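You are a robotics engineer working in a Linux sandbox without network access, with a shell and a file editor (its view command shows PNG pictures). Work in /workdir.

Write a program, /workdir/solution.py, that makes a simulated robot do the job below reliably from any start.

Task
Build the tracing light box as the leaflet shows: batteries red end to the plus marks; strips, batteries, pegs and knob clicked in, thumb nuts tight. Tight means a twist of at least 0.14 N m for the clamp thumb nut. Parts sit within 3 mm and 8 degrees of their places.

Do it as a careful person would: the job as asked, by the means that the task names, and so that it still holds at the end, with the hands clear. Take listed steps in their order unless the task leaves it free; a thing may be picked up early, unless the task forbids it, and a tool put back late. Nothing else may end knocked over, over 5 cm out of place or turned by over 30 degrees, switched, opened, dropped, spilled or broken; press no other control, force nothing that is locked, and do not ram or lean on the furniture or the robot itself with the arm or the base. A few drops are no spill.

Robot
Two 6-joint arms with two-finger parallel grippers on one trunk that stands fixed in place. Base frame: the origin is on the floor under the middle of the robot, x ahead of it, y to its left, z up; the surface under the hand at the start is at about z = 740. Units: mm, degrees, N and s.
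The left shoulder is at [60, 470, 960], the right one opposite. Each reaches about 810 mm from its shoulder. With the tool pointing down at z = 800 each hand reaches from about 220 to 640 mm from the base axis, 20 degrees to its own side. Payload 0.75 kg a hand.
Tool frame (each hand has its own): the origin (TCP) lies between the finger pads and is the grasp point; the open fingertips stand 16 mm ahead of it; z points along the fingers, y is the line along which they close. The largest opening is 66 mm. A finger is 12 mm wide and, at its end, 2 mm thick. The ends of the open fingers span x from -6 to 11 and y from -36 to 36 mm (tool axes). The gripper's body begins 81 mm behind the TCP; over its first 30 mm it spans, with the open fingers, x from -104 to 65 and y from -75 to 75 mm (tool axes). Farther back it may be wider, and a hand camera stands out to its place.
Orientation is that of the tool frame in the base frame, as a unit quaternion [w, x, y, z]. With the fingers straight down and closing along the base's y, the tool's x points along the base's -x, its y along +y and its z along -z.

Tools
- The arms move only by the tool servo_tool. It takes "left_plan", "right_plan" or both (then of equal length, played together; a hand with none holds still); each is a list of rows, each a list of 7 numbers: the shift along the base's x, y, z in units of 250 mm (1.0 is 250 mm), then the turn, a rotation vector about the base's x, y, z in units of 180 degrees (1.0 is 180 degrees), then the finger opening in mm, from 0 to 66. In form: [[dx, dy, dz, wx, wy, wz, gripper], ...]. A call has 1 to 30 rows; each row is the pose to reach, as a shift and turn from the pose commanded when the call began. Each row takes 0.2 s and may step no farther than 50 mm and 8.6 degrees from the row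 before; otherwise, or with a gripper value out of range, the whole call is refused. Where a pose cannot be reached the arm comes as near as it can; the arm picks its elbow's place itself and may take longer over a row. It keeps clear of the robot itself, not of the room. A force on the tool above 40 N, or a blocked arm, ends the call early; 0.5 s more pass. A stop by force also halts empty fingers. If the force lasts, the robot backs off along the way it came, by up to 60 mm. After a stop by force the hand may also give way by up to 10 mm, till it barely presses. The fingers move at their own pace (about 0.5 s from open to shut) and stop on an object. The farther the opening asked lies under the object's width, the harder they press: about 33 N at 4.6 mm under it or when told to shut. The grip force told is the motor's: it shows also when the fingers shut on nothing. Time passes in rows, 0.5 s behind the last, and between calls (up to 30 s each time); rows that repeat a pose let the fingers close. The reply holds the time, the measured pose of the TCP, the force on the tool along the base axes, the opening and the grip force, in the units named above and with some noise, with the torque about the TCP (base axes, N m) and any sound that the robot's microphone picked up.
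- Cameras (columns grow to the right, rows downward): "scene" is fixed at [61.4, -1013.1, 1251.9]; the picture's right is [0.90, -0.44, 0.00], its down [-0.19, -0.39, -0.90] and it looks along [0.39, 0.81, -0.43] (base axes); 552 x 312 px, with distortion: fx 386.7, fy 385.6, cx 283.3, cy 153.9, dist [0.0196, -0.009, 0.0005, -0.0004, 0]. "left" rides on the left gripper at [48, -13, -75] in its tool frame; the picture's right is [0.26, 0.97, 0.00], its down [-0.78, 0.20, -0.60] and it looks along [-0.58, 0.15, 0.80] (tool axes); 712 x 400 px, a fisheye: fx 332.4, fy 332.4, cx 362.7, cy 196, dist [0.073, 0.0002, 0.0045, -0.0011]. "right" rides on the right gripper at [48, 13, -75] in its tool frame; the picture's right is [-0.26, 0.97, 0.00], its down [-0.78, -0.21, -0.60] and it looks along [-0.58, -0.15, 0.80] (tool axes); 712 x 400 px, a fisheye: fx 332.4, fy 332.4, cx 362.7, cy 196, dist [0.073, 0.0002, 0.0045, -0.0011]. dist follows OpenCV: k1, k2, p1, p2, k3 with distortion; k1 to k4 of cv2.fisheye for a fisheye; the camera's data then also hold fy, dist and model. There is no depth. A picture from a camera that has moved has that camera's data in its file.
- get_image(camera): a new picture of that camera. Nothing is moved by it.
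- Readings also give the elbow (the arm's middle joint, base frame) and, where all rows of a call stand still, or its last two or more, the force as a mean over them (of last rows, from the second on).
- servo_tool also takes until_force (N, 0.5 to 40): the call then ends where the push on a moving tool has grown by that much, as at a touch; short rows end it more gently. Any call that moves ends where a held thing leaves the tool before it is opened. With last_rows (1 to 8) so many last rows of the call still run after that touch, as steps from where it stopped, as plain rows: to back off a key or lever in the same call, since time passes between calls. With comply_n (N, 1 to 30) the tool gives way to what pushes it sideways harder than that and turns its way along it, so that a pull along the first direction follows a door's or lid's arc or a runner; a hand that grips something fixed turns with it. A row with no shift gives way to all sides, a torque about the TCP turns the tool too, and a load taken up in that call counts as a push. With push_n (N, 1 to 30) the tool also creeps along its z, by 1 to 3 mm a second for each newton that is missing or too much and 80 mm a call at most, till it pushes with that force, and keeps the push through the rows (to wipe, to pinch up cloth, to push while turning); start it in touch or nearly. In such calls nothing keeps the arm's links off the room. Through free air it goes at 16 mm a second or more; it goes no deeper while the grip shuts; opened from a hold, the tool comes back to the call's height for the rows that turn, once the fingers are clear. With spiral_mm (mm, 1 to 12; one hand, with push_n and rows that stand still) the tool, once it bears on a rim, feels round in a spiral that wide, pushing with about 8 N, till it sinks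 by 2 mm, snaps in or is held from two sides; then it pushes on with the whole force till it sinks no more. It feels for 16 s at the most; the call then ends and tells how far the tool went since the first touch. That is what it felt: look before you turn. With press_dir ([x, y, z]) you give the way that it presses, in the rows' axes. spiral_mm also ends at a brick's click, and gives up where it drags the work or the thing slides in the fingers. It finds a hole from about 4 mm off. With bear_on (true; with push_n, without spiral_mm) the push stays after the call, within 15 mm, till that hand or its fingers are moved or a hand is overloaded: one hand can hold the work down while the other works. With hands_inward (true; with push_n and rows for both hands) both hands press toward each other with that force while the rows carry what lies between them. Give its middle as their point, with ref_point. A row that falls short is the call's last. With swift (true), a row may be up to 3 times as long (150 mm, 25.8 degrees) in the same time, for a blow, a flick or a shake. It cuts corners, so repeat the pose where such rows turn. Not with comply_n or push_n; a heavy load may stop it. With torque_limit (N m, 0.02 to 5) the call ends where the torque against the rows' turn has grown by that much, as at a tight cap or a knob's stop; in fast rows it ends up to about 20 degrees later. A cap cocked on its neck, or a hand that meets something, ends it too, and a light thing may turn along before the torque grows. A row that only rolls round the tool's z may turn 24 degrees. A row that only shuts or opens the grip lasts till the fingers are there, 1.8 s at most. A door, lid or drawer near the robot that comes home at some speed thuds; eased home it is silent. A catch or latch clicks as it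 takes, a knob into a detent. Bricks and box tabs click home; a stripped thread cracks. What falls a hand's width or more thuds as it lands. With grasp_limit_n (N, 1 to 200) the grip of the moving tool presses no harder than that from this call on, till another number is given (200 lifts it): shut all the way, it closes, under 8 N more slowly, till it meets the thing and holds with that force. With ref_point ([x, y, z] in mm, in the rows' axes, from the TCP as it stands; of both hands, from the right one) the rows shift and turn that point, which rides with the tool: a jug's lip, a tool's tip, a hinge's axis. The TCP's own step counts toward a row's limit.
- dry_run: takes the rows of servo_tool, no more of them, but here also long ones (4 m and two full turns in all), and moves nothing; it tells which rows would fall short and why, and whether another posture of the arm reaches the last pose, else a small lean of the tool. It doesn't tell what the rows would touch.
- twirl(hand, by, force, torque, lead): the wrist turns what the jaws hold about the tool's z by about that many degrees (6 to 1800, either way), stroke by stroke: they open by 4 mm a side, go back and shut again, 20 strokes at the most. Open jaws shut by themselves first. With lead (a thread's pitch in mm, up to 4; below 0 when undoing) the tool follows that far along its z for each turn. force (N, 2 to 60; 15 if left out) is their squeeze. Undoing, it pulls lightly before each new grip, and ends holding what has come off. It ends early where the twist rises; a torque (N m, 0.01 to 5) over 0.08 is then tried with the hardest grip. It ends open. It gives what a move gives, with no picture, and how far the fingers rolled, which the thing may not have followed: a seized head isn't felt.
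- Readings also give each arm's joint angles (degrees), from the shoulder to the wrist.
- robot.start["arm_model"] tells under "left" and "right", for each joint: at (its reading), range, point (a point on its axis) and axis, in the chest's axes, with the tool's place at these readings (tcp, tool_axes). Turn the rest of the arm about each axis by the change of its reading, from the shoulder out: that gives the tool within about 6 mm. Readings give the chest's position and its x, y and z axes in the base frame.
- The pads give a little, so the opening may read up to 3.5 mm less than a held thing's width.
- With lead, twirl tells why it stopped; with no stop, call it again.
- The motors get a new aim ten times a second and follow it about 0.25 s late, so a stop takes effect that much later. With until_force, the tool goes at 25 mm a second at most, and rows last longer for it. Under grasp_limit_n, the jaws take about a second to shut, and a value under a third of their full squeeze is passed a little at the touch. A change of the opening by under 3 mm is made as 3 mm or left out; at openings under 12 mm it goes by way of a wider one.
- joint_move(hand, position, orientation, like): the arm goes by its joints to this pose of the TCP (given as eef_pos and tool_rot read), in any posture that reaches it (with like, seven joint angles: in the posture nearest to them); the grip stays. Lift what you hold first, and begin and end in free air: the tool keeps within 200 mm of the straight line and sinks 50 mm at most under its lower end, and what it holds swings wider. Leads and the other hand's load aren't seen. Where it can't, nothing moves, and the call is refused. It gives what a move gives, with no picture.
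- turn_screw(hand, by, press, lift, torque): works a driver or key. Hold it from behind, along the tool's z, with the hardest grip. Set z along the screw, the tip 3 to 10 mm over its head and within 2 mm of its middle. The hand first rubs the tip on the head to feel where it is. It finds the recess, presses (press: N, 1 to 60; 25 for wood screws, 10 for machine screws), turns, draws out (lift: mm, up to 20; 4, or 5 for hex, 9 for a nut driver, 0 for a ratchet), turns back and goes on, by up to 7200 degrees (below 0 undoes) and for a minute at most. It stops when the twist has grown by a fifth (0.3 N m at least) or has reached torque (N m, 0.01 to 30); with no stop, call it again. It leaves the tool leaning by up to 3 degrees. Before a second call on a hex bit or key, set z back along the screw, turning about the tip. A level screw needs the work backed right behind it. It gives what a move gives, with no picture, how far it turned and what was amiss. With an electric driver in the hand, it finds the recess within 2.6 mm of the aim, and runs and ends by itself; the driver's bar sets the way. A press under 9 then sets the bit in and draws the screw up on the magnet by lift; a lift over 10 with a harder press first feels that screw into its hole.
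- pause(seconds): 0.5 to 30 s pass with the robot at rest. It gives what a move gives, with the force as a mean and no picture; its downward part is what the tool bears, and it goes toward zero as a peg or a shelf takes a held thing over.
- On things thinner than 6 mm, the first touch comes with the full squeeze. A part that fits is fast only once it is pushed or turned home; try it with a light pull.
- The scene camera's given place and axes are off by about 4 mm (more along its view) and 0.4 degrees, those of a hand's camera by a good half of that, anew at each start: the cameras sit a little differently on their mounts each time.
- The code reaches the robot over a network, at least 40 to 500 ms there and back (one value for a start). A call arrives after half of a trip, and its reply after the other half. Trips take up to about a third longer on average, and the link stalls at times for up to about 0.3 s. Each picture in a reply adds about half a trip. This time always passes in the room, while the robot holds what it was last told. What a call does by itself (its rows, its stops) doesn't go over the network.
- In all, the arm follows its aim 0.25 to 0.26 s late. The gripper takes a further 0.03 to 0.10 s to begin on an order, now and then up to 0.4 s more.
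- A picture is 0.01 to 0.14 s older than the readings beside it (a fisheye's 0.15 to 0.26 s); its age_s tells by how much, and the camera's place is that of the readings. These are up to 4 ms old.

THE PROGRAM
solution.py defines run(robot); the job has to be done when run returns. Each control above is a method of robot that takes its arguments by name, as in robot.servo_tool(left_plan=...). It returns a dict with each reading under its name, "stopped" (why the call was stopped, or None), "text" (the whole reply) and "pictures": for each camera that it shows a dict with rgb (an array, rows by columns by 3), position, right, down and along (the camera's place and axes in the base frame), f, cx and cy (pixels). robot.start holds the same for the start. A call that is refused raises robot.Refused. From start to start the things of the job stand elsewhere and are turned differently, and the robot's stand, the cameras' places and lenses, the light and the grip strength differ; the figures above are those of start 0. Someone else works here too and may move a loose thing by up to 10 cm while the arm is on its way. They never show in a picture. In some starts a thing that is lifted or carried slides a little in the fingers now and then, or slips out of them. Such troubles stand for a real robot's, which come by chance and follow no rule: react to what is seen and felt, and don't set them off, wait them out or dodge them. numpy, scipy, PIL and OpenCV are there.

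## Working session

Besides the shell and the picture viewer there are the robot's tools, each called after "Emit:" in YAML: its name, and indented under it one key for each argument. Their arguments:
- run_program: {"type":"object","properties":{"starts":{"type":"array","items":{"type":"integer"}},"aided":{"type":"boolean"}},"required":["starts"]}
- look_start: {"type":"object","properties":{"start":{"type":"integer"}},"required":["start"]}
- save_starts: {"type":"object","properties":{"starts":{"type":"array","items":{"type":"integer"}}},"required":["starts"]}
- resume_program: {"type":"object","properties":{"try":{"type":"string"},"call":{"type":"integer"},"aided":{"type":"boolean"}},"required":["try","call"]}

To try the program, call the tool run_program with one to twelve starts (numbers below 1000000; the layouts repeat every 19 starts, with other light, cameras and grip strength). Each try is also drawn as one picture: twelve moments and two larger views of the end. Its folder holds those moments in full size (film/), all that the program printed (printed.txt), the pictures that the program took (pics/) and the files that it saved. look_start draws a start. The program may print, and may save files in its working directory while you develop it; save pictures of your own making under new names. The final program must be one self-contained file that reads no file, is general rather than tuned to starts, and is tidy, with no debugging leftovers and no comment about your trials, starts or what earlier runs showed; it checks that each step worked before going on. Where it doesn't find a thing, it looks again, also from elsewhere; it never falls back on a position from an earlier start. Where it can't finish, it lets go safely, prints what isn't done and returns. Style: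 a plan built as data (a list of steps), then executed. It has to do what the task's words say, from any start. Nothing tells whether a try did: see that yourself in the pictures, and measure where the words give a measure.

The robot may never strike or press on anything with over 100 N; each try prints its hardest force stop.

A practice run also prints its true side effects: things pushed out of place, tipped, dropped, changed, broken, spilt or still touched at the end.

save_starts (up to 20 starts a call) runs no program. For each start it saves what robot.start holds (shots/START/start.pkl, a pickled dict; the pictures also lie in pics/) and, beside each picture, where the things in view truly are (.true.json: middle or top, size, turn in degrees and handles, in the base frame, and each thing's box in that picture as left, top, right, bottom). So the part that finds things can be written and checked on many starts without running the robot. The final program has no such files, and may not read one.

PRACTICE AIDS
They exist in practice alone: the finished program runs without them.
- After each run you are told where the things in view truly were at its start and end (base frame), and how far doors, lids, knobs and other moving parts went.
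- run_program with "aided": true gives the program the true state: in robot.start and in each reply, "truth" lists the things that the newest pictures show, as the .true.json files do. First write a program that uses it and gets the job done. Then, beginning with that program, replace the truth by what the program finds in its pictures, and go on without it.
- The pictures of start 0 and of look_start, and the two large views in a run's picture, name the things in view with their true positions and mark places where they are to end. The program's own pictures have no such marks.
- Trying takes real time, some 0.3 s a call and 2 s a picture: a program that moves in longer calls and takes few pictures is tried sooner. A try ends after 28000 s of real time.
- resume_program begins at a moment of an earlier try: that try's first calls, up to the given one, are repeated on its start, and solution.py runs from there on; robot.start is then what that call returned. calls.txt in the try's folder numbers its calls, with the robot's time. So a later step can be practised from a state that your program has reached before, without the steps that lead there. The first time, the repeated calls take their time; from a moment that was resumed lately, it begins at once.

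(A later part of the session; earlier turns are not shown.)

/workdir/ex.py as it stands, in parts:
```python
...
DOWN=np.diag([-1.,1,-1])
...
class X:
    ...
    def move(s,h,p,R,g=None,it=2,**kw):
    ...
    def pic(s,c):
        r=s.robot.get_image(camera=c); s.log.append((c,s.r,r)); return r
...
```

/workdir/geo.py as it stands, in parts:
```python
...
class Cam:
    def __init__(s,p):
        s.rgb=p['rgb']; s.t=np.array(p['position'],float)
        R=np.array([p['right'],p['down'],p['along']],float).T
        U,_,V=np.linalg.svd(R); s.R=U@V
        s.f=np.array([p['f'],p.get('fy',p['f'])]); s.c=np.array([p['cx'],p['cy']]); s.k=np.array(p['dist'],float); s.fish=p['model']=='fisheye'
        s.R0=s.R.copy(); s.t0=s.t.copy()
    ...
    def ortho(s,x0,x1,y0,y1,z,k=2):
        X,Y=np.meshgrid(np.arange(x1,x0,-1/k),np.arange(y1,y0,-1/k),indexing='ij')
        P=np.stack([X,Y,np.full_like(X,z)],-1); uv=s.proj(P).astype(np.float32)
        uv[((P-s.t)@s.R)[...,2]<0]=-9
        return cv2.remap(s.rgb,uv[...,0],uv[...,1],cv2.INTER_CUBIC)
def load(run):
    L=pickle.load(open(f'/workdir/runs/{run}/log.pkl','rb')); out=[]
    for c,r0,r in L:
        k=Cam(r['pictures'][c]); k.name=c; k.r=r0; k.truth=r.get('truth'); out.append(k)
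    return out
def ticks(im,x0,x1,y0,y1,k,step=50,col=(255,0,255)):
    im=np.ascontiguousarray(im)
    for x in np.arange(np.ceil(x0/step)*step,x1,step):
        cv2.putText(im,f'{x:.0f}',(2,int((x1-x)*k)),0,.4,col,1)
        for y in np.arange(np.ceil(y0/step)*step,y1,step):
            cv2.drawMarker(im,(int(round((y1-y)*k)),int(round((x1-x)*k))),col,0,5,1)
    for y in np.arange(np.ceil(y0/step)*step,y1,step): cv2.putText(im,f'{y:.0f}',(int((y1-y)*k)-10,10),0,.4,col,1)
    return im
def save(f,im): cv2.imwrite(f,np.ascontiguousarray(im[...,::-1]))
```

```bash
cd /workdir; cat > kinfit.py <<'E'
from geo import *
from scipy.optimize import least_squares
def Rz(a): c,s=np.cos(a),np.sin(a); return np.array([[c,-s,0],[s,c,0],[0,0,1]])
def Ry(a): c,s=np.cos(a),np.sin(a); return np.array([[c,0,s],[0,1,0],[-s,0,c]])
def fk(h,q):
    s=1 if h=='right' else -1; q=np.radians(q)
    p0=np.array([60,-470*s,960.]); R1=Rz(s*q[0]); R2=R1@Ry(q[1]); p1=p0+R2@[59.55,0,300]; R3=R2@Ry(q[2]); p2=p1+R3@[0,0,300]
    R4=R3@Rz(s*q[3]); R5=R4@Ry(q[4]); R6=R5@Rz(s*q[5]); p=p2+R6@[0,0,199.8]
    A=np.array([s*np.array([0,0,1.]),R1[:,1],R2[:,1],s*R3[:,2],R4[:,1],s*R5[:,2]]); O=np.array([p0,p0,p1,p2,p2,p2])
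    return p,R6,A,O
def grav(h,q):
    p,R,A,O=fk(h,q); ms=[(O[1]*.3+O[2]*.7,.8,2),(O[2]*.5+O[3]*.5,.75,3),(O[3]+R@[0,0,75],.85,6)]
    tau=np.zeros(6)
    for c,m,n in ms:
        for j in range(n): tau[j]+=A[j]@np.cross(c-O[j],[0,0,-9.81*m])/1000
    return tau
def q2R(q): return Rot.from_quat([q[1],q[2],q[3],q[0]]).as_matrix()
if __name__=='__main__':
  C=pickle.load(open('C0.pkl','rb'))
  for c in C: c.t=c.t+[0,10,0]
  for h in('right','left'):
    D=[(i,c) for i,c in enumerate(C) if c.name==h and c.fit and c.fit[3].max()<.6 and i not in(52,53,47,61,48,49)]
    for i,c in D:
        c.q=np.array(c.r[h+'_joint angles'])[[0,1,3,4,5,6]]; p,R,_,_=fk(h,c.q); c.tau=grav(h,c.q)
        pr=np.array(c.r[h+'_eef_pos']);Rr=q2R(c.r[h+'_tool_rot'])
        c.mt=Rr.T@(c.t0-pr); c.mR=Rr.T@c.R0; c.e=np.r_[pr-p,np.degrees(Rot.from_matrix(Rr@R.T).as_rotvec())]
    print(h,np.std([c.e for i,c in D],0),np.mean([c.mt for i,c in D],0),np.std([c.mt for i,c in D],0)); print(np.round(np.mean([c.mR for i,c in D],0),4).tolist())
    def res(x,full=False):
        o=[]
        for i,c in D:
            p,R,_,_=fk(h,c.q+x[:6]+x[6:12]*c.tau+x[12:18]*np.tanh(c.tau/.1))
            t=p+R@(c.mt+x[18:21]); Rc=R@Rot.from_rotvec(np.radians(x[21:24])).as_matrix()@c.mR
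            o.append(np.r_[c.t-t-x[24:27],np.degrees(Rot.from_matrix(c.R@Rc.T).as_rotvec())*2])
        if full: return np.array(o)/[1,1,1,2,2,2]
        return np.r_[np.ravel(o),x[:18]*.1,x[18:21]*.1,x[21:24]*.5,x[24:]*.2]
    x=least_squares(res,np.zeros(27),loss='soft_l1').x
    print('off',x[:6],'\ncomp',x[6:12],'\nlash',x[12:18],'\nmount',x[18:24],x[24:]); r=res(x,True); print(r.std(0))
    for (i,c),e in list(zip(D,r))[:36:2]: print(i,e,c.tau,np.array(c.r[h+'_contact_force']))
E
python3 kinfit.py
```

```text
right [0.28 0.19 0.26 0.06 0.07 0.07] [ 47.8   12.74 -75.43] [0.26 0.26 0.21]
[[-0.2563, -0.7756, -0.5769], [0.9666, -0.2054, -0.1534], [0.0005, -0.5969, 0.8023]]
off [-0.7   0.03  0.04  2.37 -0.59 -2.04] 
comp [-0.    0.01 -0.04  0.5  -0.26  0.  ] 
lash [-0.    0.03  0.04 -0.03  0.09 -0.  ] 
mount [-1.83  2.29  1.2   0.15 -0.14 -0.2 ] [-0.76 -1.88  0.37]
[0.41 0.38 0.46 0.17 0.14 0.19]
0 [-0.02  0.35  0.84  0.12 -0.07  0.  ] [ 0.    4.12  3.08 -0.    0.01 -0.  ] [0.7 1.5 3.7]
2 [-0.33  0.53 -0.49 -0.16 -0.06 -0.12] [ 0.    5.16  3.12  0.    0.   -0.  ] [ 7.2  4.5 -1.1]
4 [-0.48  0.39 -0.74 -0.08 -0.17 -0.15] [ 0.    7.29  3.37  0.   -0.    0.  ] [-3.1 -4.8 -2.8]
6 [ 0.15 -0.11  0.32 -0.02  0.11 -0.  ] [ 0.    9.38  3.49 -0.   -0.   -0.  ] [-15.8  -7.5   0.5]
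8 [ 0.56  0.51  0.46 -0.3   0.38 -0.07] [ 0.    9.29  3.5  -0.    0.01  0.  ] [-15.1  -8.    0.4]
10 [-0.22 -0.28 -0.73 -0.14  0.1  -0.08] [ 0.    9.28  3.49 -0.    0.    0.  ] [-14.5  -9.4   1. ]
12 [-0.65 -0.02 -0.2  -0.23 -0.02  0.  ] [ 0.    9.06  3.45 -0.    0.01 -0.  ] [-12.5  -8.2   0.9]
14 [-0.03 -0.47 -0.22  0.29 -0.05  0.03] [ 0.    8.32  3.15 -0.29 -0.04  0.  ] [-10.8  -2.9   1.9]
16 [-0.04 -0.21  0.64 -0.    0.18 -0.17] [ 0.    7.08  2.84 -0.09  0.03  0.  ] [-7.7 -3.1  2.7]
18 [ 0.09  0.03  0.76 -0.1  -0.05  0.1 ] [ 0.    6.91  2.75 -0.01  0.3   0.  ] [ 6.5  3.  -5.6]
21 [ 0.32 -0.28  0.1  -0.03 -0.12 -0.08] [ 0.    8.94  3.35 -0.01 -0.01  0.  ] [14.  11.5 -4.4]
25 [ 0.6   0.17  0.19 -0.16 -0.12  0.1 ] [ 0.    6.69  2.68 -0.    0.3  -0.  ] [ 7.1  4.4 -4.8]
28 [-0.23  0.53 -0.4   0.27 -0.14  0.06] [ 0.    5.11  1.28 -0.15 -0.37  0.  ] [-4.6  3.6  3.7]
30 [ 0.56 -0.54 -0.28  0.25  0.08  0.04] [ 0.    4.53  1.08 -0.1  -0.42  0.  ] [3.1 1.1 2.9]
32 [ 0.08  0.37 -0.16  0.09 -0.07  0.01] [ 0.    5.67  1.61 -0.2  -0.36  0.  ] [-5.4 -0.6  3.3]
34 [ 0.24 -0.04  0.31  0.15 -0.05 -0.29] [ 0.    5.02  1.99 -0.01 -0.12  0.  ] [-4.6 -4.2  3.3]
36 [ 0.47 -0.4   0.21 -0.09 -0.11  0.26] [ 0.    5.09  2.01 -0.01 -0.11  0.  ] [-4.4 -4.4  3.6]
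66 [ 1.1   0.84  0.17 -0.03  0.07 -0.12] [ 0.    7.08  3.72  0.1   0.13 -0.  ] [-9.2 -8.1 -3.7]
left [0.22 0.32 0.32 0.09 0.05 0.07] [ 48.4  -12.04 -75.2 ] [0.37 0.63 0.27]
[[0.2555, -0.7755, -0.5773], [0.9668, 0.205, 0.1525], [0.0001, -0.5971, 0.8022]]
off [-0.03 -0.02  0.31 -0.68  2.3  -2.35] 
comp [-0.   -0.01 -0.08  0.65  0.39  0.  ] 
lash [ 0.   -0.02  0.31  0.07 -0.18  0.  ] 
mount [-0.73  0.24  0.01 -0.08  0.08  0.14] [ 6.25 -3.63 -0.16]
[0.68 0.33 0.28 0.13 0.14 0.08]
38 [ 1.11  0.16 -0.05 -0.01 -0.07  0.  ] [ 0.    5.86  3.2   0.   -0.    0.  ] [-5.7  6.2 -0.7]
40 [-0.37 -0.08  0.12 -0.1  -0.11  0.01] [ 0.    8.95  3.57  0.   -0.01  0.  ] [ 0.7  0.3 -2.8]
42 [ 0.09  0.5  -0.    0.03  0.07  0.15] [0.   9.83 3.64 0.05 0.06 0.  ] [0.9 0.  2.5]
44 [ 0.21 -0.21  0.25 -0.05  0.04  0.03] [ 0.    9.77  3.62 -0.    0.06 -0.  ] [-2.5  2.4 -1. ]
46 [ 0.04  0.47  0.38 -0.02  0.16  0.08] [ 0.    9.83  3.63 -0.06  0.05 -0.  ] [-13.5  14.7   1.3]
51 [-1.15 -0.23  0.29 -0.05 -0.1   0.01] [ 0.    7.49  2.97  0.    0.   -0.  ] [-6.2  7.1  1.9]
55 [-0.9   0.12  0.25  0.03 -0.09 -0.09] [ 0.    7.57  2.97  0.01 -0.    0.  ] [-6.8  8.3  1. ]
57 [-0.37 -0.29 -0.18 -0.25 -0.05  0.04] [ 0.    6.13  2.24 -0.19 -0.22  0.  ] [-5.8  4.6  3. ]
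60 [-0.31 -0.01 -0.18 -0.24  0.01  0.03] [0.   6.55 2.69 0.06 0.12 0.  ] [ 7.4 -4.1 -6. ]
```

```bash
cd /workdir; cat > o1.py <<'E'
from geo import *
C=pickle.load(open('C0.pkl','rb'))
for c in C: c.t=c.t+[0,10,0]
def om(items,b,k,cols,f='v/a.png',step=10):
    ims=[]
    for i,z in items:
        im=ticks(C[i].ortho(*b,z,k),*b,k,step*2); cv2.putText(im,f'#{i} z{z} cam{C[i].t.round()}',(40,30),0,.5,(255,0,0),1); ims.append(im)
    while len(ims)%cols: ims.append(ims[0]*0)
    save(f,np.vstack([np.hstack(ims[j:j+cols]) for j in range(0,len(ims),cols)]))
if __name__=='__main__':
    om([(5,755),(7,755),(9,755),(10,755),(11,755),(12,755)],(415,605,-250,-120),4,3)
E
python3 o1.py
```

```text
(no output)
```

View /workdir/v/a.png

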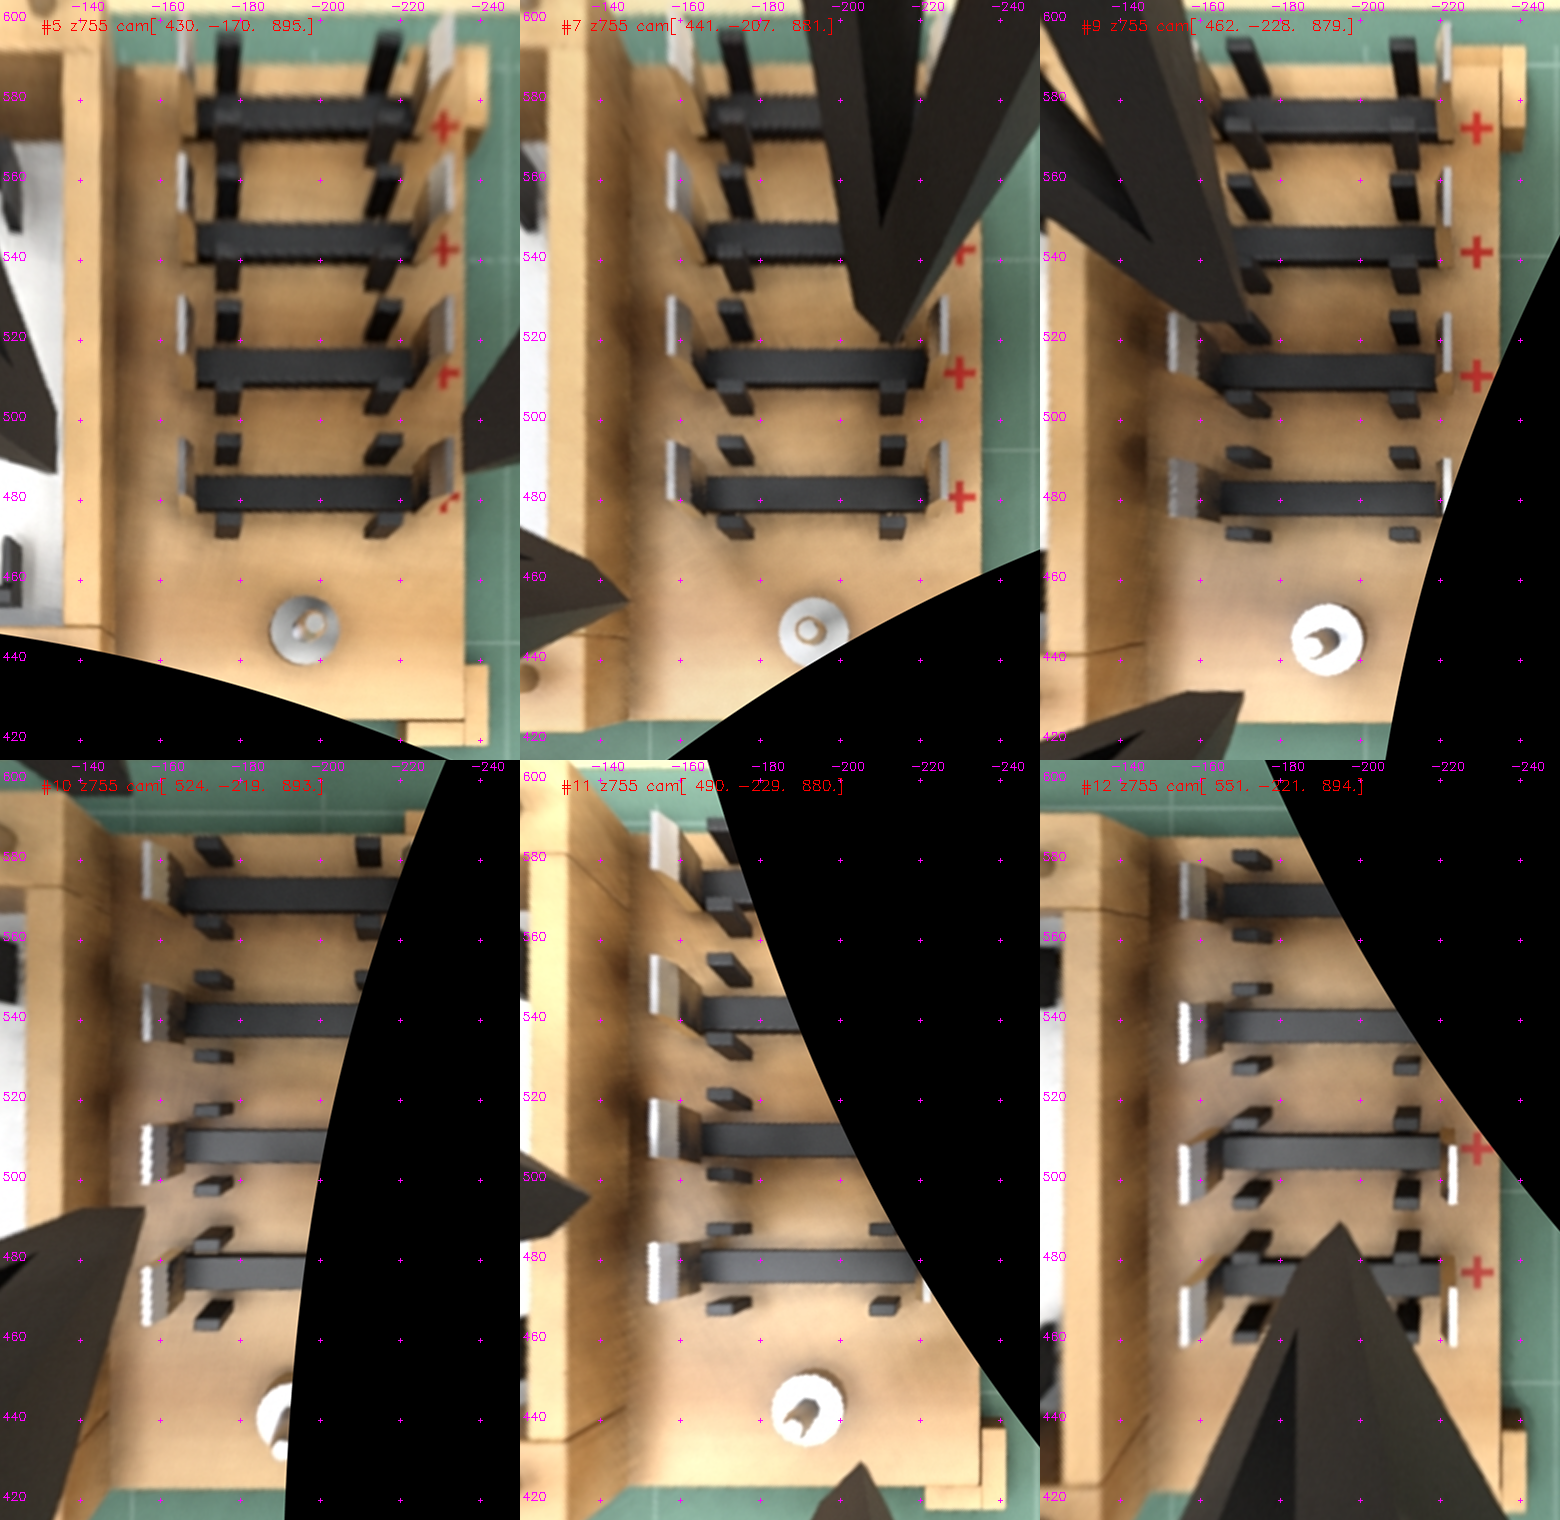

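```bash
cd /workdir; python3 - <<'E'
from o1 import *
om([(19,760),(21,760),(23,760),(20,760),(22,760),(42,760),(44,760),(46,760),(45,760)],(415,605,-160,50),2.6,3)
ims=[C[i].rgb for i in (13,14,15,25,36,34)]
save('v/b.png',np.vstack([np.hstack(ims[j:j+2]) for j in range(0,6,2)]))
E
```

```text
(no output)
```

View /workdir/v/a.png

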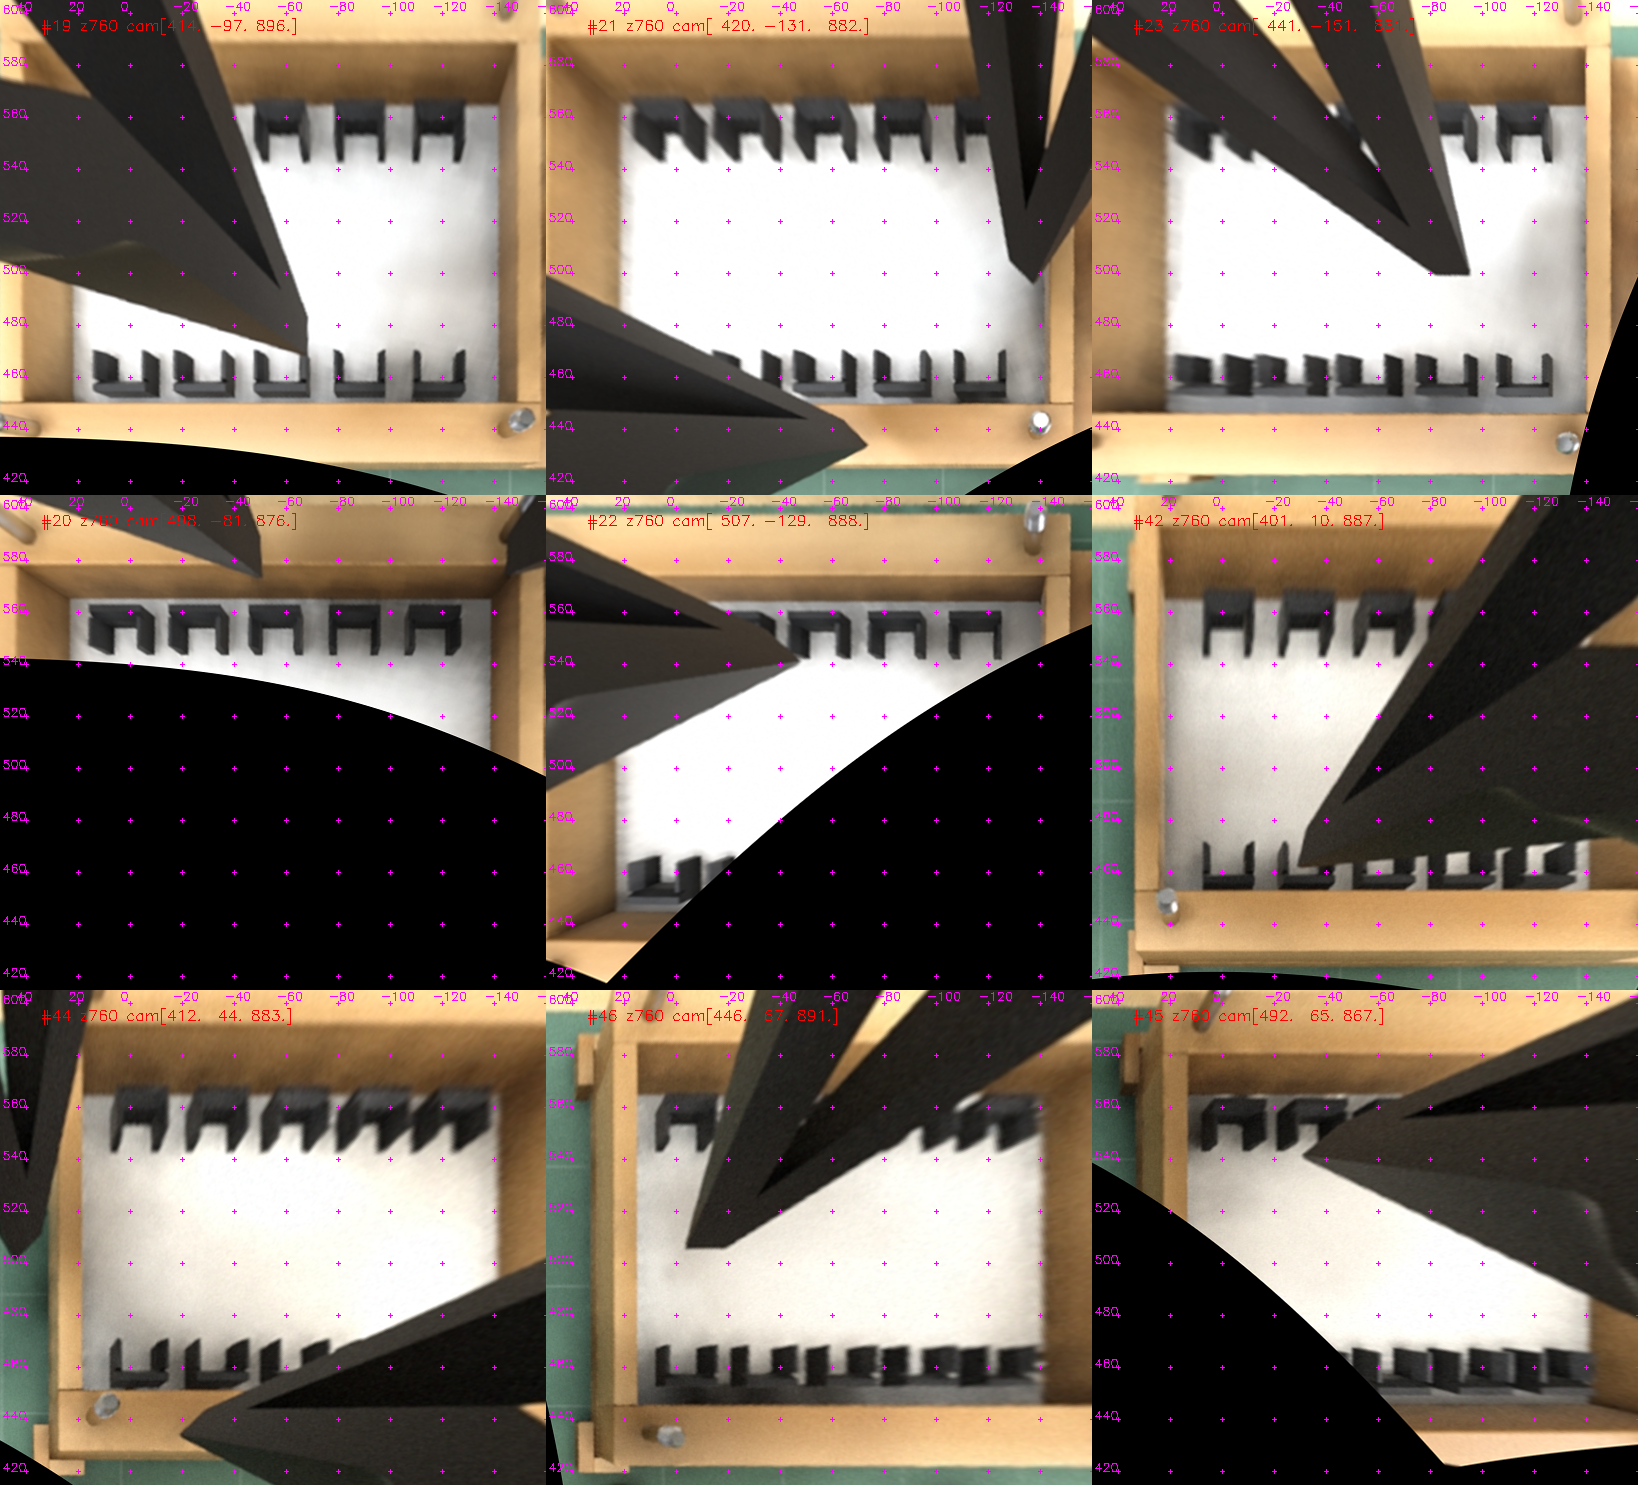

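View /workdir/v/b.png

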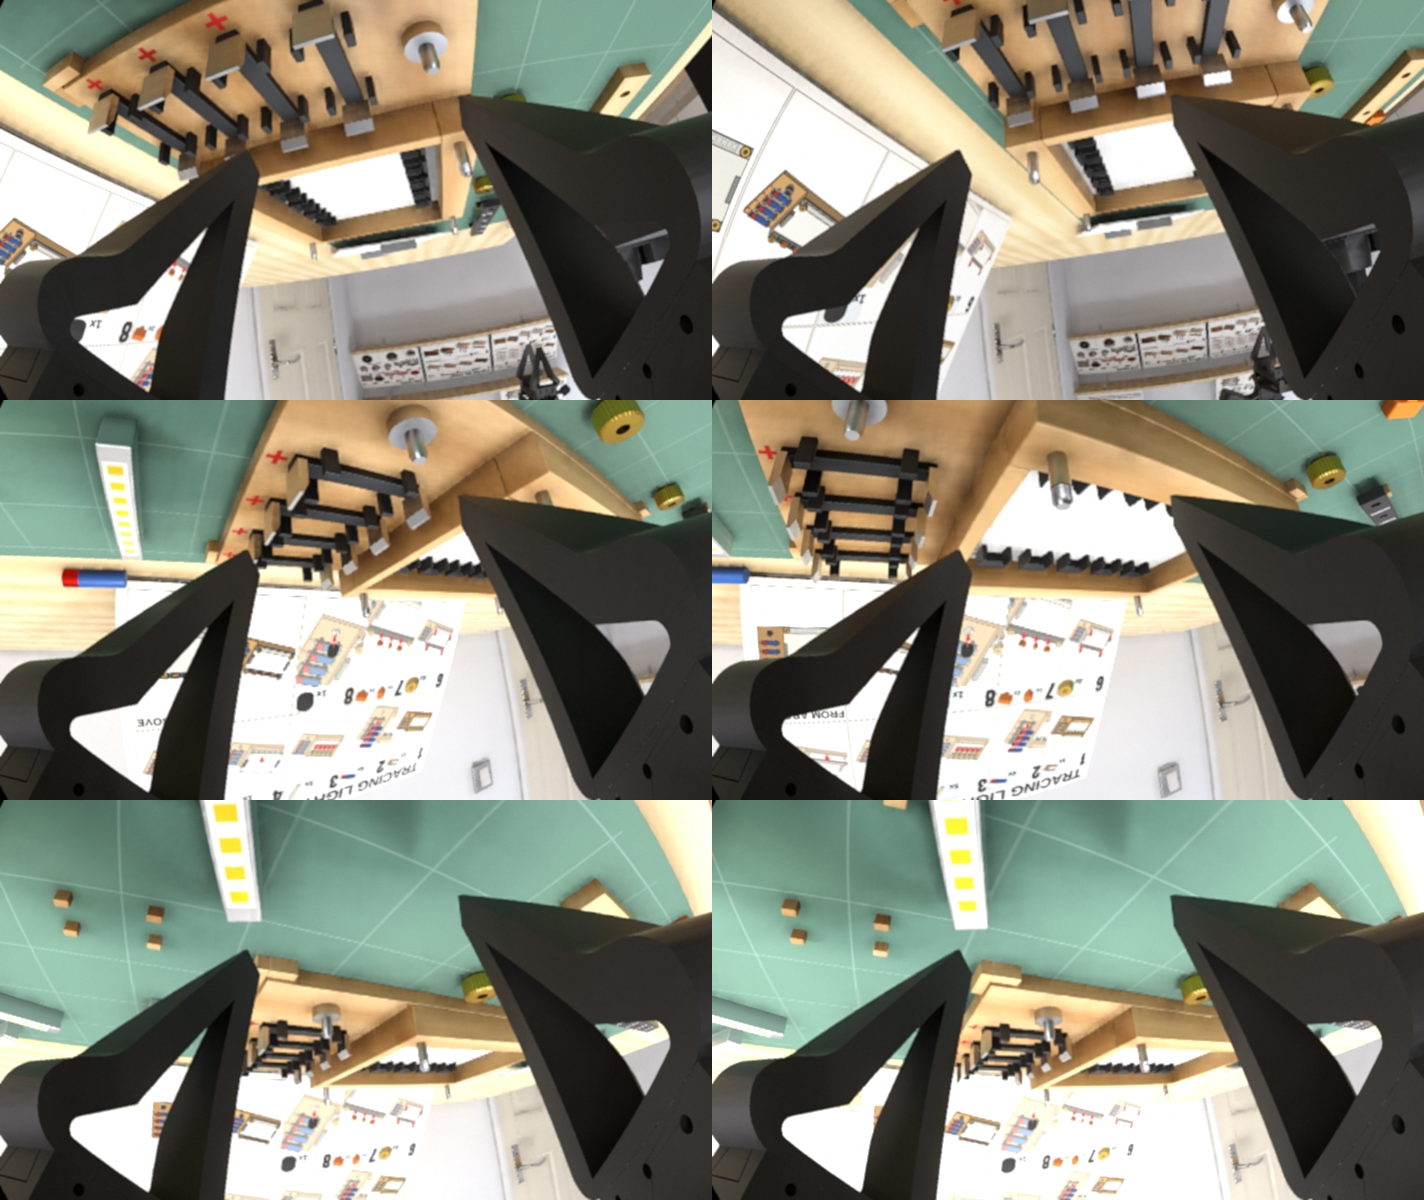

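```bash
mkdir -p /workdir/src; cd /workdir; cat > src/a_base.py <<'E'
import itertools
from dataclasses import dataclass, field

import cv2
import numpy as np
from scipy import ndimage
from scipy.spatial.transform import Rotation

# ----------------------------------------------------------------------------------------------
# Rigid motions (4 x 4 matrices; mm and degrees)
# ----------------------------------------------------------------------------------------------

X, Y, Z = np.eye(3)


class Trouble(Exception):
    """A step did not work out."""


def norm(v):
    return float(np.linalg.norm(v))


def unit(v):
    v = np.asarray(v, float)
    return v / np.maximum(np.linalg.norm(v, axis=-1, keepdims=True), 1e-12)


def rot(axis, degrees):
    return turn_matrix(unit(axis) * degrees)


def turn_matrix(vector):
    return cv2.Rodrigues(np.radians(np.asarray(vector, float)))[0]


def turn_vector(matrix):
    return np.degrees(Rotation.from_matrix(matrix[:3, :3]).as_rotvec())


def pose(place=(0, 0, 0), axes=np.eye(3)):
    T = np.eye(4)
    T[:3, :3], T[:3, 3] = axes, place
    return T


def inv(T):
    return pose(-T[:3, :3].T @ T[:3, 3], T[:3, :3].T)


def apply(T, points):
    return np.asarray(points, float) @ T[:3, :3].T + T[:3, 3]


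def moved(T, step):
    """T shifted by step[:3] and turned about its own origin by step[3:], in the outer axes."""
    return pose(T[:3, 3] + step[:3], turn_matrix(step[3:]) @ T[:3, :3])


def shifted(T, shift):
    return pose(T[:3, 3] + shift, T[:3, :3])


def gap(A, B):
    """The step that takes A to B."""
    return np.r_[B[:3, 3] - A[:3, 3], turn_vector(B[:3, :3] @ A[:3, :3].T)]


def angle(a, b):
    return float(np.degrees(np.arccos(np.clip(unit(a) @ unit(b), -1, 1))))


def heading(v):
    return float(np.degrees(np.arctan2(v[1], v[0])))


def frame(z, x):
    """Axes with the given z, and with x as near to the given one as can be."""
    z = unit(z)
    y = unit(np.cross(z, x))
    return np.column_stack([np.cross(y, z), y, z])
E
cat > src/b_shape.py <<'E'
# ----------------------------------------------------------------------------------------------
# Shapes made of blocks and rods
# ----------------------------------------------------------------------------------------------

COLOURS = dict(mat=(95, 145, 120), wood=(225, 175, 115), table=(240, 215, 165), white=(240, 240, 238),
               black=(48, 48, 52), steel=(165, 160, 155), brass=(185, 155, 50), blue=(60, 100, 200),
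               red=(185, 35, 35), orange=(230, 120, 50), grey=(130, 130, 136), led=(240, 220, 70),
               hole=(14, 14, 14), alloy=(205, 207, 210))
PAINT = {name: i for i, name in enumerate(COLOURS)}
PALETTE = np.array(list(COLOURS.values()), float)
ALONG_X = rot(Y, 90)


def block(xs, ys, zs, paint, axes=np.eye(3)):
    ends = np.array([xs, ys, zs], float)
    return False, ends.mean(1), np.abs(ends[:, 1] - ends[:, 0]) / 2, axes, PAINT[paint]


def rod(x, y, zs, radius, paint):
    return True, np.array([x, y, np.mean(zs)]), np.array([radius, radius, abs(zs[1] - zs[0]) / 2]), np.eye(3), PAINT[paint]


def span(middle, width):
    return middle - width / 2, middle + width / 2


class Shape:
    """Solids in a frame of their own, with points on their edges and on their skin."""

    def __init__(self, solids, step=1.5):
        self.solids = solids
        self.round, self.middle, self.half, self.axes, self.paint = (np.array(a) for a in zip(*solids))
        marks = []
        for k, (is_round, _, half, _, _) in enumerate(solids):
            if is_round:
                a = np.linspace(0, 2 * np.pi, max(12, int(2 * np.pi * half[0] / min(step, 1.0))), endpoint=False)
                for end in (-1, 1):
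                    marks += [(k, np.cos(t), np.sin(t), end, -np.sin(t), np.cos(t), 0) for t in a]
                continue
            for i in np.flatnonzero(half > 0.7):
                count = int(np.clip(2 * half[i] / step, 1, 260))
                for s, t in itertools.product((-1, 1), repeat=2):
                    marks += [(k, *np.roll([u, s, t], i), *np.eye(3)[i])
                              for u in (np.arange(count) + 0.5) / count * 2 - 1]
        self.marks = np.array(marks)

    def edges(self, eye):
        """Solid, scaled place and direction of points on the edges and outlines seen from eye."""
        marks = [self.marks]
        for k in np.flatnonzero(self.round & (self.half[:, 2] > 1.2)):
            e = (eye - self.middle[k]) @ self.axes[k]
            if np.hypot(e[0], e[1]) > 1.2 * self.half[k, 0]:
                spread = np.arccos(self.half[k, 0] / np.hypot(e[0], e[1]))
                count = int(2 * self.half[k, 2])
                for a in np.arctan2(e[1], e[0]) + np.array([-spread, spread]):
                    marks.append([(k, np.cos(a), np.sin(a), u, 0, 0, 1)
                                  for u in (np.arange(count) + 0.5) / count * 2 - 1])
        marks = np.vstack(marks)
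        k = marks[:, 0].astype(int)
        return k, marks[:, 1:4], np.einsum("nij,nj->ni", self.axes[k], marks[:, 4:])

    def points(self, k, scaled):
        return self.middle[k] + np.einsum("nij,nj->ni", self.axes[k], scaled * self.half[k])


class Scene:
    """Shapes at their poses, for rays and distances."""

    def __init__(self, bodies):
        self.first = np.cumsum([0] + [len(shape.round) for shape, _ in bodies])
        self.body = np.repeat(np.arange(len(bodies)), np.diff(self.first))
        self.round = np.concatenate([shape.round for shape, _ in bodies])
        self.half = np.concatenate([shape.half for shape, _ in bodies])
        self.paint = np.concatenate([shape.paint for shape, _ in bodies])
        self.middle = np.concatenate([apply(T, shape.middle) for shape, T in bodies])
        self.axes = np.concatenate([T[:3, :3] @ shape.axes for shape, T in bodies])
        self.radius = np.linalg.norm(self.half, axis=1)

    def cast(self, eye, rays):
        """Depth, solid (-1 for none) and surface normal where the rays first hit."""
        to = self.middle - eye
        ray, k = np.nonzero((to * to).sum(1) - (rays @ to.T) ** 2 < self.radius ** 2)
        o = np.einsum("ki,kij->kj", -to, self.axes)[k]
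        d = np.einsum("ni,nij->nj", rays[ray], self.axes[k]) + 1e-12
        t = np.stack([(-self.half[k] - o) / d, (self.half[k] - o) / d])
        near, far = t.min(0), t.max(0)
        is_round = self.round[k]
        a, b = (d[:, :2] ** 2).sum(1), (o[:, :2] * d[:, :2]).sum(1)
        root = b * b - a * ((o[:, :2] ** 2).sum(1) - self.half[k, 0] ** 2)
        near[is_round, 0] = np.where(root > 0, (-b - np.sqrt(np.abs(root))) / a, np.inf)[is_round]
        far[is_round, 0] = ((-b + np.sqrt(np.abs(root))) / a)[is_round]
        near[is_round, 1], far[is_round, 1] = -np.inf, np.inf
        enter = near.max(1)
        hits = np.flatnonzero((enter < far.min(1)) & (enter > 0))
        hits = hits[np.argsort(-enter[hits])]
        face = near[hits].argmax(1)
        local = -np.sign(d[hits]) * np.eye(3)[face]
        wall = is_round[hits] & (face == 0)
        local[wall] = unit((o + d * np.minimum(enter, 1e6)[:, None])[hits][wall] * (1, 1, 0))
        depth, solid, normal = np.full(len(rays), 1e6), np.full(len(rays), -1), np.tile(Z, (len(rays), 1))
        depth[ray[hits]], solid[ray[hits]] = enter[hits], k[hits]
        normal[ray[hits]] = np.einsum("nij,nj->ni", self.axes[k[hits]], local)
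        return depth, solid, normal

    def looks(self, solid, normal):
        """The colours expected of those hits."""
        paint = np.where(solid < 0, PAINT["table"], self.paint[solid])
        return paint, PALETTE[paint] * (0.72 + 0.28 * np.maximum(normal[:, 2:], -0.5))

    def distance(self, points, within=25.0):
        """Each point's distance to the nearest solid (negative inside), capped at within."""
        apart = (points ** 2).sum(1)[:, None] - 2 * points @ self.middle.T + (self.middle ** 2).sum(1)
        i, k = np.nonzero(apart < (self.radius + within) ** 2)
        local = np.einsum("ni,nij->nj", points[i] - self.middle[k], self.axes[k])
        out = np.abs(local) - self.half[k]
        is_round = self.round[k]
        out[is_round, 0] = (np.hypot(local[:, 0], local[:, 1]) - self.half[k, 0])[is_round]
        out[is_round, 1] = -1e3
        result = np.full(len(points), within)
        np.minimum.at(result, i, np.linalg.norm(np.maximum(out, 0), axis=1) + np.minimum(out.max(1), 0))
        return result
E
cat > src/d_see.py <<'E'
# ----------------------------------------------------------------------------------------------
# Pictures, and fitting shapes to the edges in them
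# ----------------------------------------------------------------------------------------------

class Picture:
    """One fisheye picture. self.pose is the camera's pose as best known."""

    def __init__(self, data):
        self.rgb = np.asarray(data["rgb"])
        self.image = cv2.GaussianBlur(self.rgb.astype(np.float32), (0, 0), 0.7)
        self.focal = np.array([data["f"], data.get("fy", data["f"])], float)
        self.centre = np.array([data["cx"], data["cy"]], float)
        self.lens = np.array(data["dist"], float)
        u, _, v = np.linalg.svd(np.column_stack([data["right"], data["down"], data["along"]]))
        self.told = pose(data["position"], u @ v)
        self.pose = self.told
        self.free = np.ones(self.rgb.shape[:2], bool)

    def _bend(self, theta):
        t, k = theta * theta, self.lens
        return 1 + t * (k[0] + t * (k[1] + t * (k[2] + t * k[3])))

    def pixel(self, q):
        """Pixels of points given in the camera's frame."""
        r = np.hypot(q[..., 0], q[..., 1]) + 1e-12
        theta = np.minimum(np.arctan2(r, q[..., 2]), 1.7)
        return q[..., :2] * (theta * self._bend(theta) / r)[..., None] * self.focal + self.centre

    def project(self, points):
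        return self.pixel((np.asarray(points, float) - self.pose[:3, 3]) @ self.pose[:3, :3])

    def rays(self, pixels):
        m = (np.asarray(pixels, float) - self.centre) / self.focal
        theta = r = np.linalg.norm(m, axis=-1) + 1e-12
        for _ in range(6):
            theta = r / self._bend(theta)
        return np.concatenate([m * (np.sin(theta) / r)[..., None], np.cos(theta)[..., None]], -1) @ self.pose[:3, :3].T

    def on_level(self, pixels, height):
        rays = self.rays(pixels)
        return self.pose[:3, 3] + rays * ((height - self.pose[2, 3]) / np.minimum(rays[..., 2], -1e-3))[..., None]

    def shows(self, pixels, border=2):
        """Whether the pixels lie in the picture and not on the hand's own fingers."""
        rows, columns = self.free.shape
        u, v = np.round(pixels[..., 0]).astype(int), np.round(pixels[..., 1]).astype(int)
        inside = (u >= border) & (u < columns - border) & (v >= border) & (v < rows - border)
        return inside & self.free[np.clip(v, 0, rows - 1), np.clip(u, 0, columns - 1)]

    def colours(self, pixels):
        pixels = np.asarray(pixels, np.float32)
        grid = pixels.reshape(len(pixels), -1, 2)
        if not grid.size:
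            return np.zeros(pixels.shape[:-1] + (3,))
        found = cv2.remap(self.image, grid[..., 0], grid[..., 1], cv2.INTER_CUBIC, borderMode=cv2.BORDER_REPLICATE)
        return found.reshape(pixels.shape[:-1] + (3,))


class Edges:
    """Points on the visible edges of one body of a scene, and the edges found near each in a picture."""

    PEAKS = 4

    def __init__(self, picture, bodies, index, reach, lines=None, spacing=4):
        self.picture = picture
        shape, T = bodies[index]
        scene, eye = Scene(bodies), picture.pose[:3, 3]
        solid, scaled, tangent = shape.edges(apply(inv(T), eye))
        local = shape.points(solid, scaled)
        if lines is not None:
            local, tangent = np.vstack([local, lines[0]]), np.vstack([tangent, lines[1]])
            solid, scaled = np.r_[solid, np.full(len(lines[0]), -1)], np.vstack([scaled, lines[0]])
        points = apply(T, local)
        pixels = picture.project(points)
        keep = np.flatnonzero(picture.shows(pixels))
        run = picture.project(points[keep] + 0.2 * tangent[keep] @ T[:3, :3].T) - pixels[keep]
        normal = unit(run)[:, ::-1] * (1, -1)
        cell = np.c_[pixels[keep] // spacing, solid[keep], np.round(normal * 1.5)].astype(np.int64)
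        first = np.unique(cell @ (1, 1000, 10 ** 6, 10 ** 10, 10 ** 11), return_index=True)[1]
        keep, normal = keep[first], normal[first]
        points, pixels, solid = points[keep], pixels[keep], solid[keep]
        line = solid < 0
        distance = np.linalg.norm(points - eye, axis=1)
        sides = []
        for side in (-1, 1):
            depth, hit, facing = scene.cast(eye, picture.rays(pixels + side * normal * np.where(line, 3, 1.3)[:, None]))
            sides.append((depth, hit, *scene.looks(hit, facing)))
        (_, hit0, paint0, colour0), (_, hit1, paint1, colour1) = sides
        own = solid + scene.first[index]
        hidden = scene.cast(eye, unit(points - eye))[0] < distance - 0.6
        change = colour1 - colour0
        strong = np.linalg.norm(change, axis=1) > 28
        shiny = (paint0 == PAINT["steel"]) | (paint1 == PAINT["steel"])
        step_edge = ((hit0 == own) | (hit1 == own)) & strong & ~shiny
        good = ~hidden & np.where(line, (paint0 == PAINT["mat"]) & (paint1 == PAINT["mat"]), step_edge)
        self.local, self.solid, self.scaled = local[keep][good], solid[good], scaled[keep][good]
        self.pixels, self.normal, self.line = pixels[good], normal[good], line[good]
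        self.crease = (paint0 == paint1)[good] & ~self.line
        self._search(colour0[good], colour1[good], reach)

    def _search(self, before, after, reach):
        steps = np.arange(-reach - 3, reach + 3.01, 0.5)
        pixels = self.pixels[:, None] + steps[:, None] * self.normal[:, None]
        seen = self.picture.colours(pixels) if len(pixels) else np.zeros((0, len(steps), 3))
        change = seen[:, 7:-3] - seen[:, 3:-7]
        size = np.linalg.norm(change, axis=2)
        level = seen[:, 5:-5].mean(2) + 25
        along = np.einsum("nsc,nc->ns", change, unit(after - before))
        hue = [np.linalg.norm(chroma(found) - chroma(wanted)[:, None], axis=2)
               for found, wanted in ((seen[:, :-10], before), (seen[:, 10:], after))]
        shiny_side = np.einsum("nsc,nc->ns", seen[:, 10:] - seen[:, :-10], unit(chroma(after) - chroma(before)))
        tinted = np.linalg.norm(chroma(after) - chroma(before), axis=1) > 0.15
        turned = tinted[:, None] & (np.einsum("nsc,nc->ns", chroma(seen[:, 10:]) - chroma(seen[:, :-10]),
                                              unit(chroma(after) - chroma(before))) > 0.08)
        response = np.where(turned | self.crease[:, None], size, np.maximum(along, 0))
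        quality = np.minimum(response / level / 0.22, 1) * np.exp(-(hue[0] ** 2 + hue[1] ** 2) / 0.1)
        quality[self.crease] *= 0.6
        grey = seen.mean(2)
        ridge = grey[:, 5:-5] - (grey[:, :-10] + grey[:, 10:]) / 2
        lopsided = np.abs(grey[:, :-10] - grey[:, 10:])
        response[self.line] = ridge[self.line]
        quality[self.line] = (np.clip((ridge - 0.5 * lopsided) / level / 0.035, 0, 1)
                              * np.exp(-(hue[0] ** 2 + hue[1] ** 2) / 0.05))[self.line]
        quality *= self.picture.shows(pixels[:, 5:-5])
        left, middle, right = response[:, :-2], response[:, 1:-1], response[:, 2:]
        wide = ndimage.maximum_filter1d(response, 7, axis=1)[:, 1:-1]
        score = np.where(middle >= wide, quality[:, 1:-1], 0)
        offset = steps[6:-6] + 0.25 * np.clip((left - right) / np.minimum(left - 2 * middle + right, -1e-6), -1, 1)
        best = np.argsort(-score, axis=1)[:, :self.PEAKS]
        self.offset, self.quality = np.take_along_axis(offset, best, 1), np.take_along_axis(score, best, 1)

    def across(self, T):
        """How far across the edge each point moves when the body has the pose T."""
        return ((self.picture.project(apply(T, self.local)) - self.pixels) * self.normal).sum(1)

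    def slopes(self, T):
        here = self.across(T)
        return np.column_stack([(self.across(moved(T, 0.01 * e)) - here) / 0.01 for e in np.eye(6)])


def chroma(rgb):
    return (rgb + 12) / (rgb + 12).sum(-1, keepdims=True) * np.sqrt(3)


def settle(slopes, offset, quality, stiffness, pull, starts, scales):
    """From each start, the step that best lays the points on found edges; the best of them, with its information."""
    x = starts
    for scale in scales:
        miss = offset - (x @ slopes.T)[..., None]
        like = quality * np.exp(-0.5 * (miss / scale) ** 2)
        share = like / (like.sum(2, keepdims=True) + 0.15)
        weight = share.sum(2) / (scale ** 2 * 3)
        aim = (share * offset).sum(2) / (scale ** 2 * 3)
        information = (slopes.T * weight[:, None]) @ slopes
        x = np.linalg.solve(information + stiffness, (aim @ slopes + stiffness @ pull)[..., None])[..., 0]
    miss = offset - (x @ slopes.T)[..., None]
    like = (quality * np.exp(-0.5 * (miss / max(scales[-1], 0.9)) ** 2)).max(2)
    best = np.argmax(like.sum(1) - 0.5 * np.einsum("ki,ij,kj->k", x - pull, stiffness, x - pull))
    return x[best], information[best], like[best]


@dataclass
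class Fit:
    pose: np.ndarray
    match: float
    count: int
    information: np.ndarray
    edges: list = field(default_factory=list)


def fit_body(views, shape, guess, spread, reaches=(10, 4), lines=None, tries=24):
    """Fits a shape to views, each a picture with the other bodies in it. spread: the guess's 6 x 6 covariance."""
    stiffness, T = np.linalg.inv(spread), guess
    chance = np.random.default_rng(0)
    fit = Fit(guess, 0.0, 0, np.zeros((6, 6)))
    for n, reach in enumerate(reaches):
        found = [Edges(picture, [(shape, T)] + others, 0, reach, lines, 4 if reach < 12 else 7)
                 for picture, others in views]
        if sum(len(e.local) for e in found) < 8:
            return Fit(guess, 0.0, 0, np.zeros((6, 6)))
        starts = np.zeros((1, 6))
        if n == 0:
            starts = np.vstack([starts, chance.multivariate_normal(np.zeros(6), spread, tries)])
        scales = np.r_[np.geomspace(max(reach / 3, 1.2), 1.0, 6), 0.7, 0.6]
        step, information, like = settle(np.vstack([e.slopes(T) for e in found]), np.vstack([e.offset for e in found]),
                                         np.vstack([e.quality for e in found]), stiffness, gap(T, guess), starts, scales)
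        T = moved(T, step)
        fit = Fit(T, float(like.mean()), len(like), information, found)
    return fit
E
cat > build.py <<'E'
import glob,sys
def source(upto='z'):
    return '\n\n'.join(open(f).read().rstrip()+'\n' for f in sorted(glob.glob('/workdir/src/*.py')) if f.split('/')[-1][0]<=upto)
if __name__=='__main__':
    s=source()
    for f in sys.argv[1:]: s+='\n\n'+open(f).read()
    open('/workdir/solution.py','w').write(s)
    compile(s,'solution.py','exec')
E
cat > lib.py <<'E'
import sys; sys.path.insert(0,'/workdir')
import build,pickle,time
open('/tmp/_all.py','w').write(build.source())
exec(compile(build.source(),'/tmp/_all.py','exec'))
np.set_printoptions(precision=2,suppress=True,linewidth=170)
def save(f,im): cv2.imwrite(f,np.ascontiguousarray(im[...,::-1]))
def tile(ims,cols,f='/workdir/v/a.png'):
    h=max(i.shape[0] for i in ims);w=max(i.shape[1] for i in ims)
    W=np.zeros((h*((len(ims)+cols-1)//cols),w*cols,3),np.uint8)
    for k,i in enumerate(ims): W[k//cols*h:k//cols*h+i.shape[0],k%cols*w:k%cols*w+i.shape[1]]=i
    save(f,W)
def wire(pic,bodies,k=2,crop=None,which=None,text=None,col=(255,0,255)):
    im=cv2.resize(pic.rgb,None,fx=k,fy=k,interpolation=cv2.INTER_CUBIC); sc=Scene(bodies); eye=pic.pose[:3,3]
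    for n,(s,T) in enumerate(bodies):
        if which is not None and n not in which: continue
        so,u,t=s.edges(apply(inv(T),eye)); P=apply(T,s.points(so,u)); px=pic.project(P); ok=pic.shows(px); P=P[ok];px=px[ok]
        if not len(P): continue
        ok=sc.cast(eye,unit(P-eye))[0]>np.linalg.norm(P-eye,axis=1)-.6
        q=np.round((px[ok]+.5)*k-.5).astype(int); im[q[:,1],q[:,0]]=col
        if k>=3: im[q[:,1]+1,q[:,0]]=col; im[q[:,1],q[:,0]+1]=col
    if crop is not None: im=im[max(0,int(crop[1]*k)):int(crop[3]*k),max(0,int(crop[0]*k)):int(crop[2]*k)].copy()
    if text: cv2.putText(im,text,(3,12),0,.45,(255,0,0),1)
    return im
def oldpic(c):
    p=Picture(dict(rgb=c.rgb,f=c.f[0],fy=c.f[1],cx=c.c[0],cy=c.c[1],dist=c.k,right=c.R0[:,0],down=c.R0[:,1],along=c.R0[:,2],position=c.t0))
    p.pose=pose(c.t+[0,10,0],c.R); p.hand=c.name; p.r=c.r
    return p
E
cat > solution.py <<'E'
import sys; sys.path.insert(0,'/workdir')
from ex import *
def run(robot):
    x=X(robot)
    x.move('left',[300,350,1000],DOWN)
    x.move('right',[560,-250,960],Ry(-45)@DOWN)
    for g in (66,50,35,20,10,0):
        x.move('right',[560,-250,960],Ry(-45)@DOWN,g=g,it=1); x.r=robot.pause(seconds=1); x.pic('right')
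    x.move('right',[400,-60,1000],Rz(90)@Ry(-20)@DOWN,g=66); 
    x.move('left',[400,200,1000],Rz(-90)@Ry(-50)@DOWN,g=66); x.pic('left')
    x.move('right',[400,-40,900],Rz(90)@DOWN,g=66); x.pic('left')
    x.move('left',[400,130,920],Rz(-90)@Ry(-55)@DOWN,g=66); x.pic('left')
    x.move('right',[400,-40,900],Rz(45)@DOWN,g=66); x.pic('left')
    x.move('right',[400,-40,900],Rz(0)@DOWN,g=66); x.pic('left')
    x.move('right',[400,-40,900],Rz(0)@DOWN,g=15); x.pic('left')
    x.move('right',[400,-40,900],Rz(-45)@DOWN,g=15); x.pic('left')
    x.move('right',[400,-40,900],Rz(-90)@DOWN,g=15); x.pic('left')
    x.move('right',[400,-40,900],Rz(0)@DOWN,g=15)
    x.move('right',[400,-40,900],Rz(90)@DOWN,g=15); x.pic('left')
    x.save()
E
```

```text
(no output)
```

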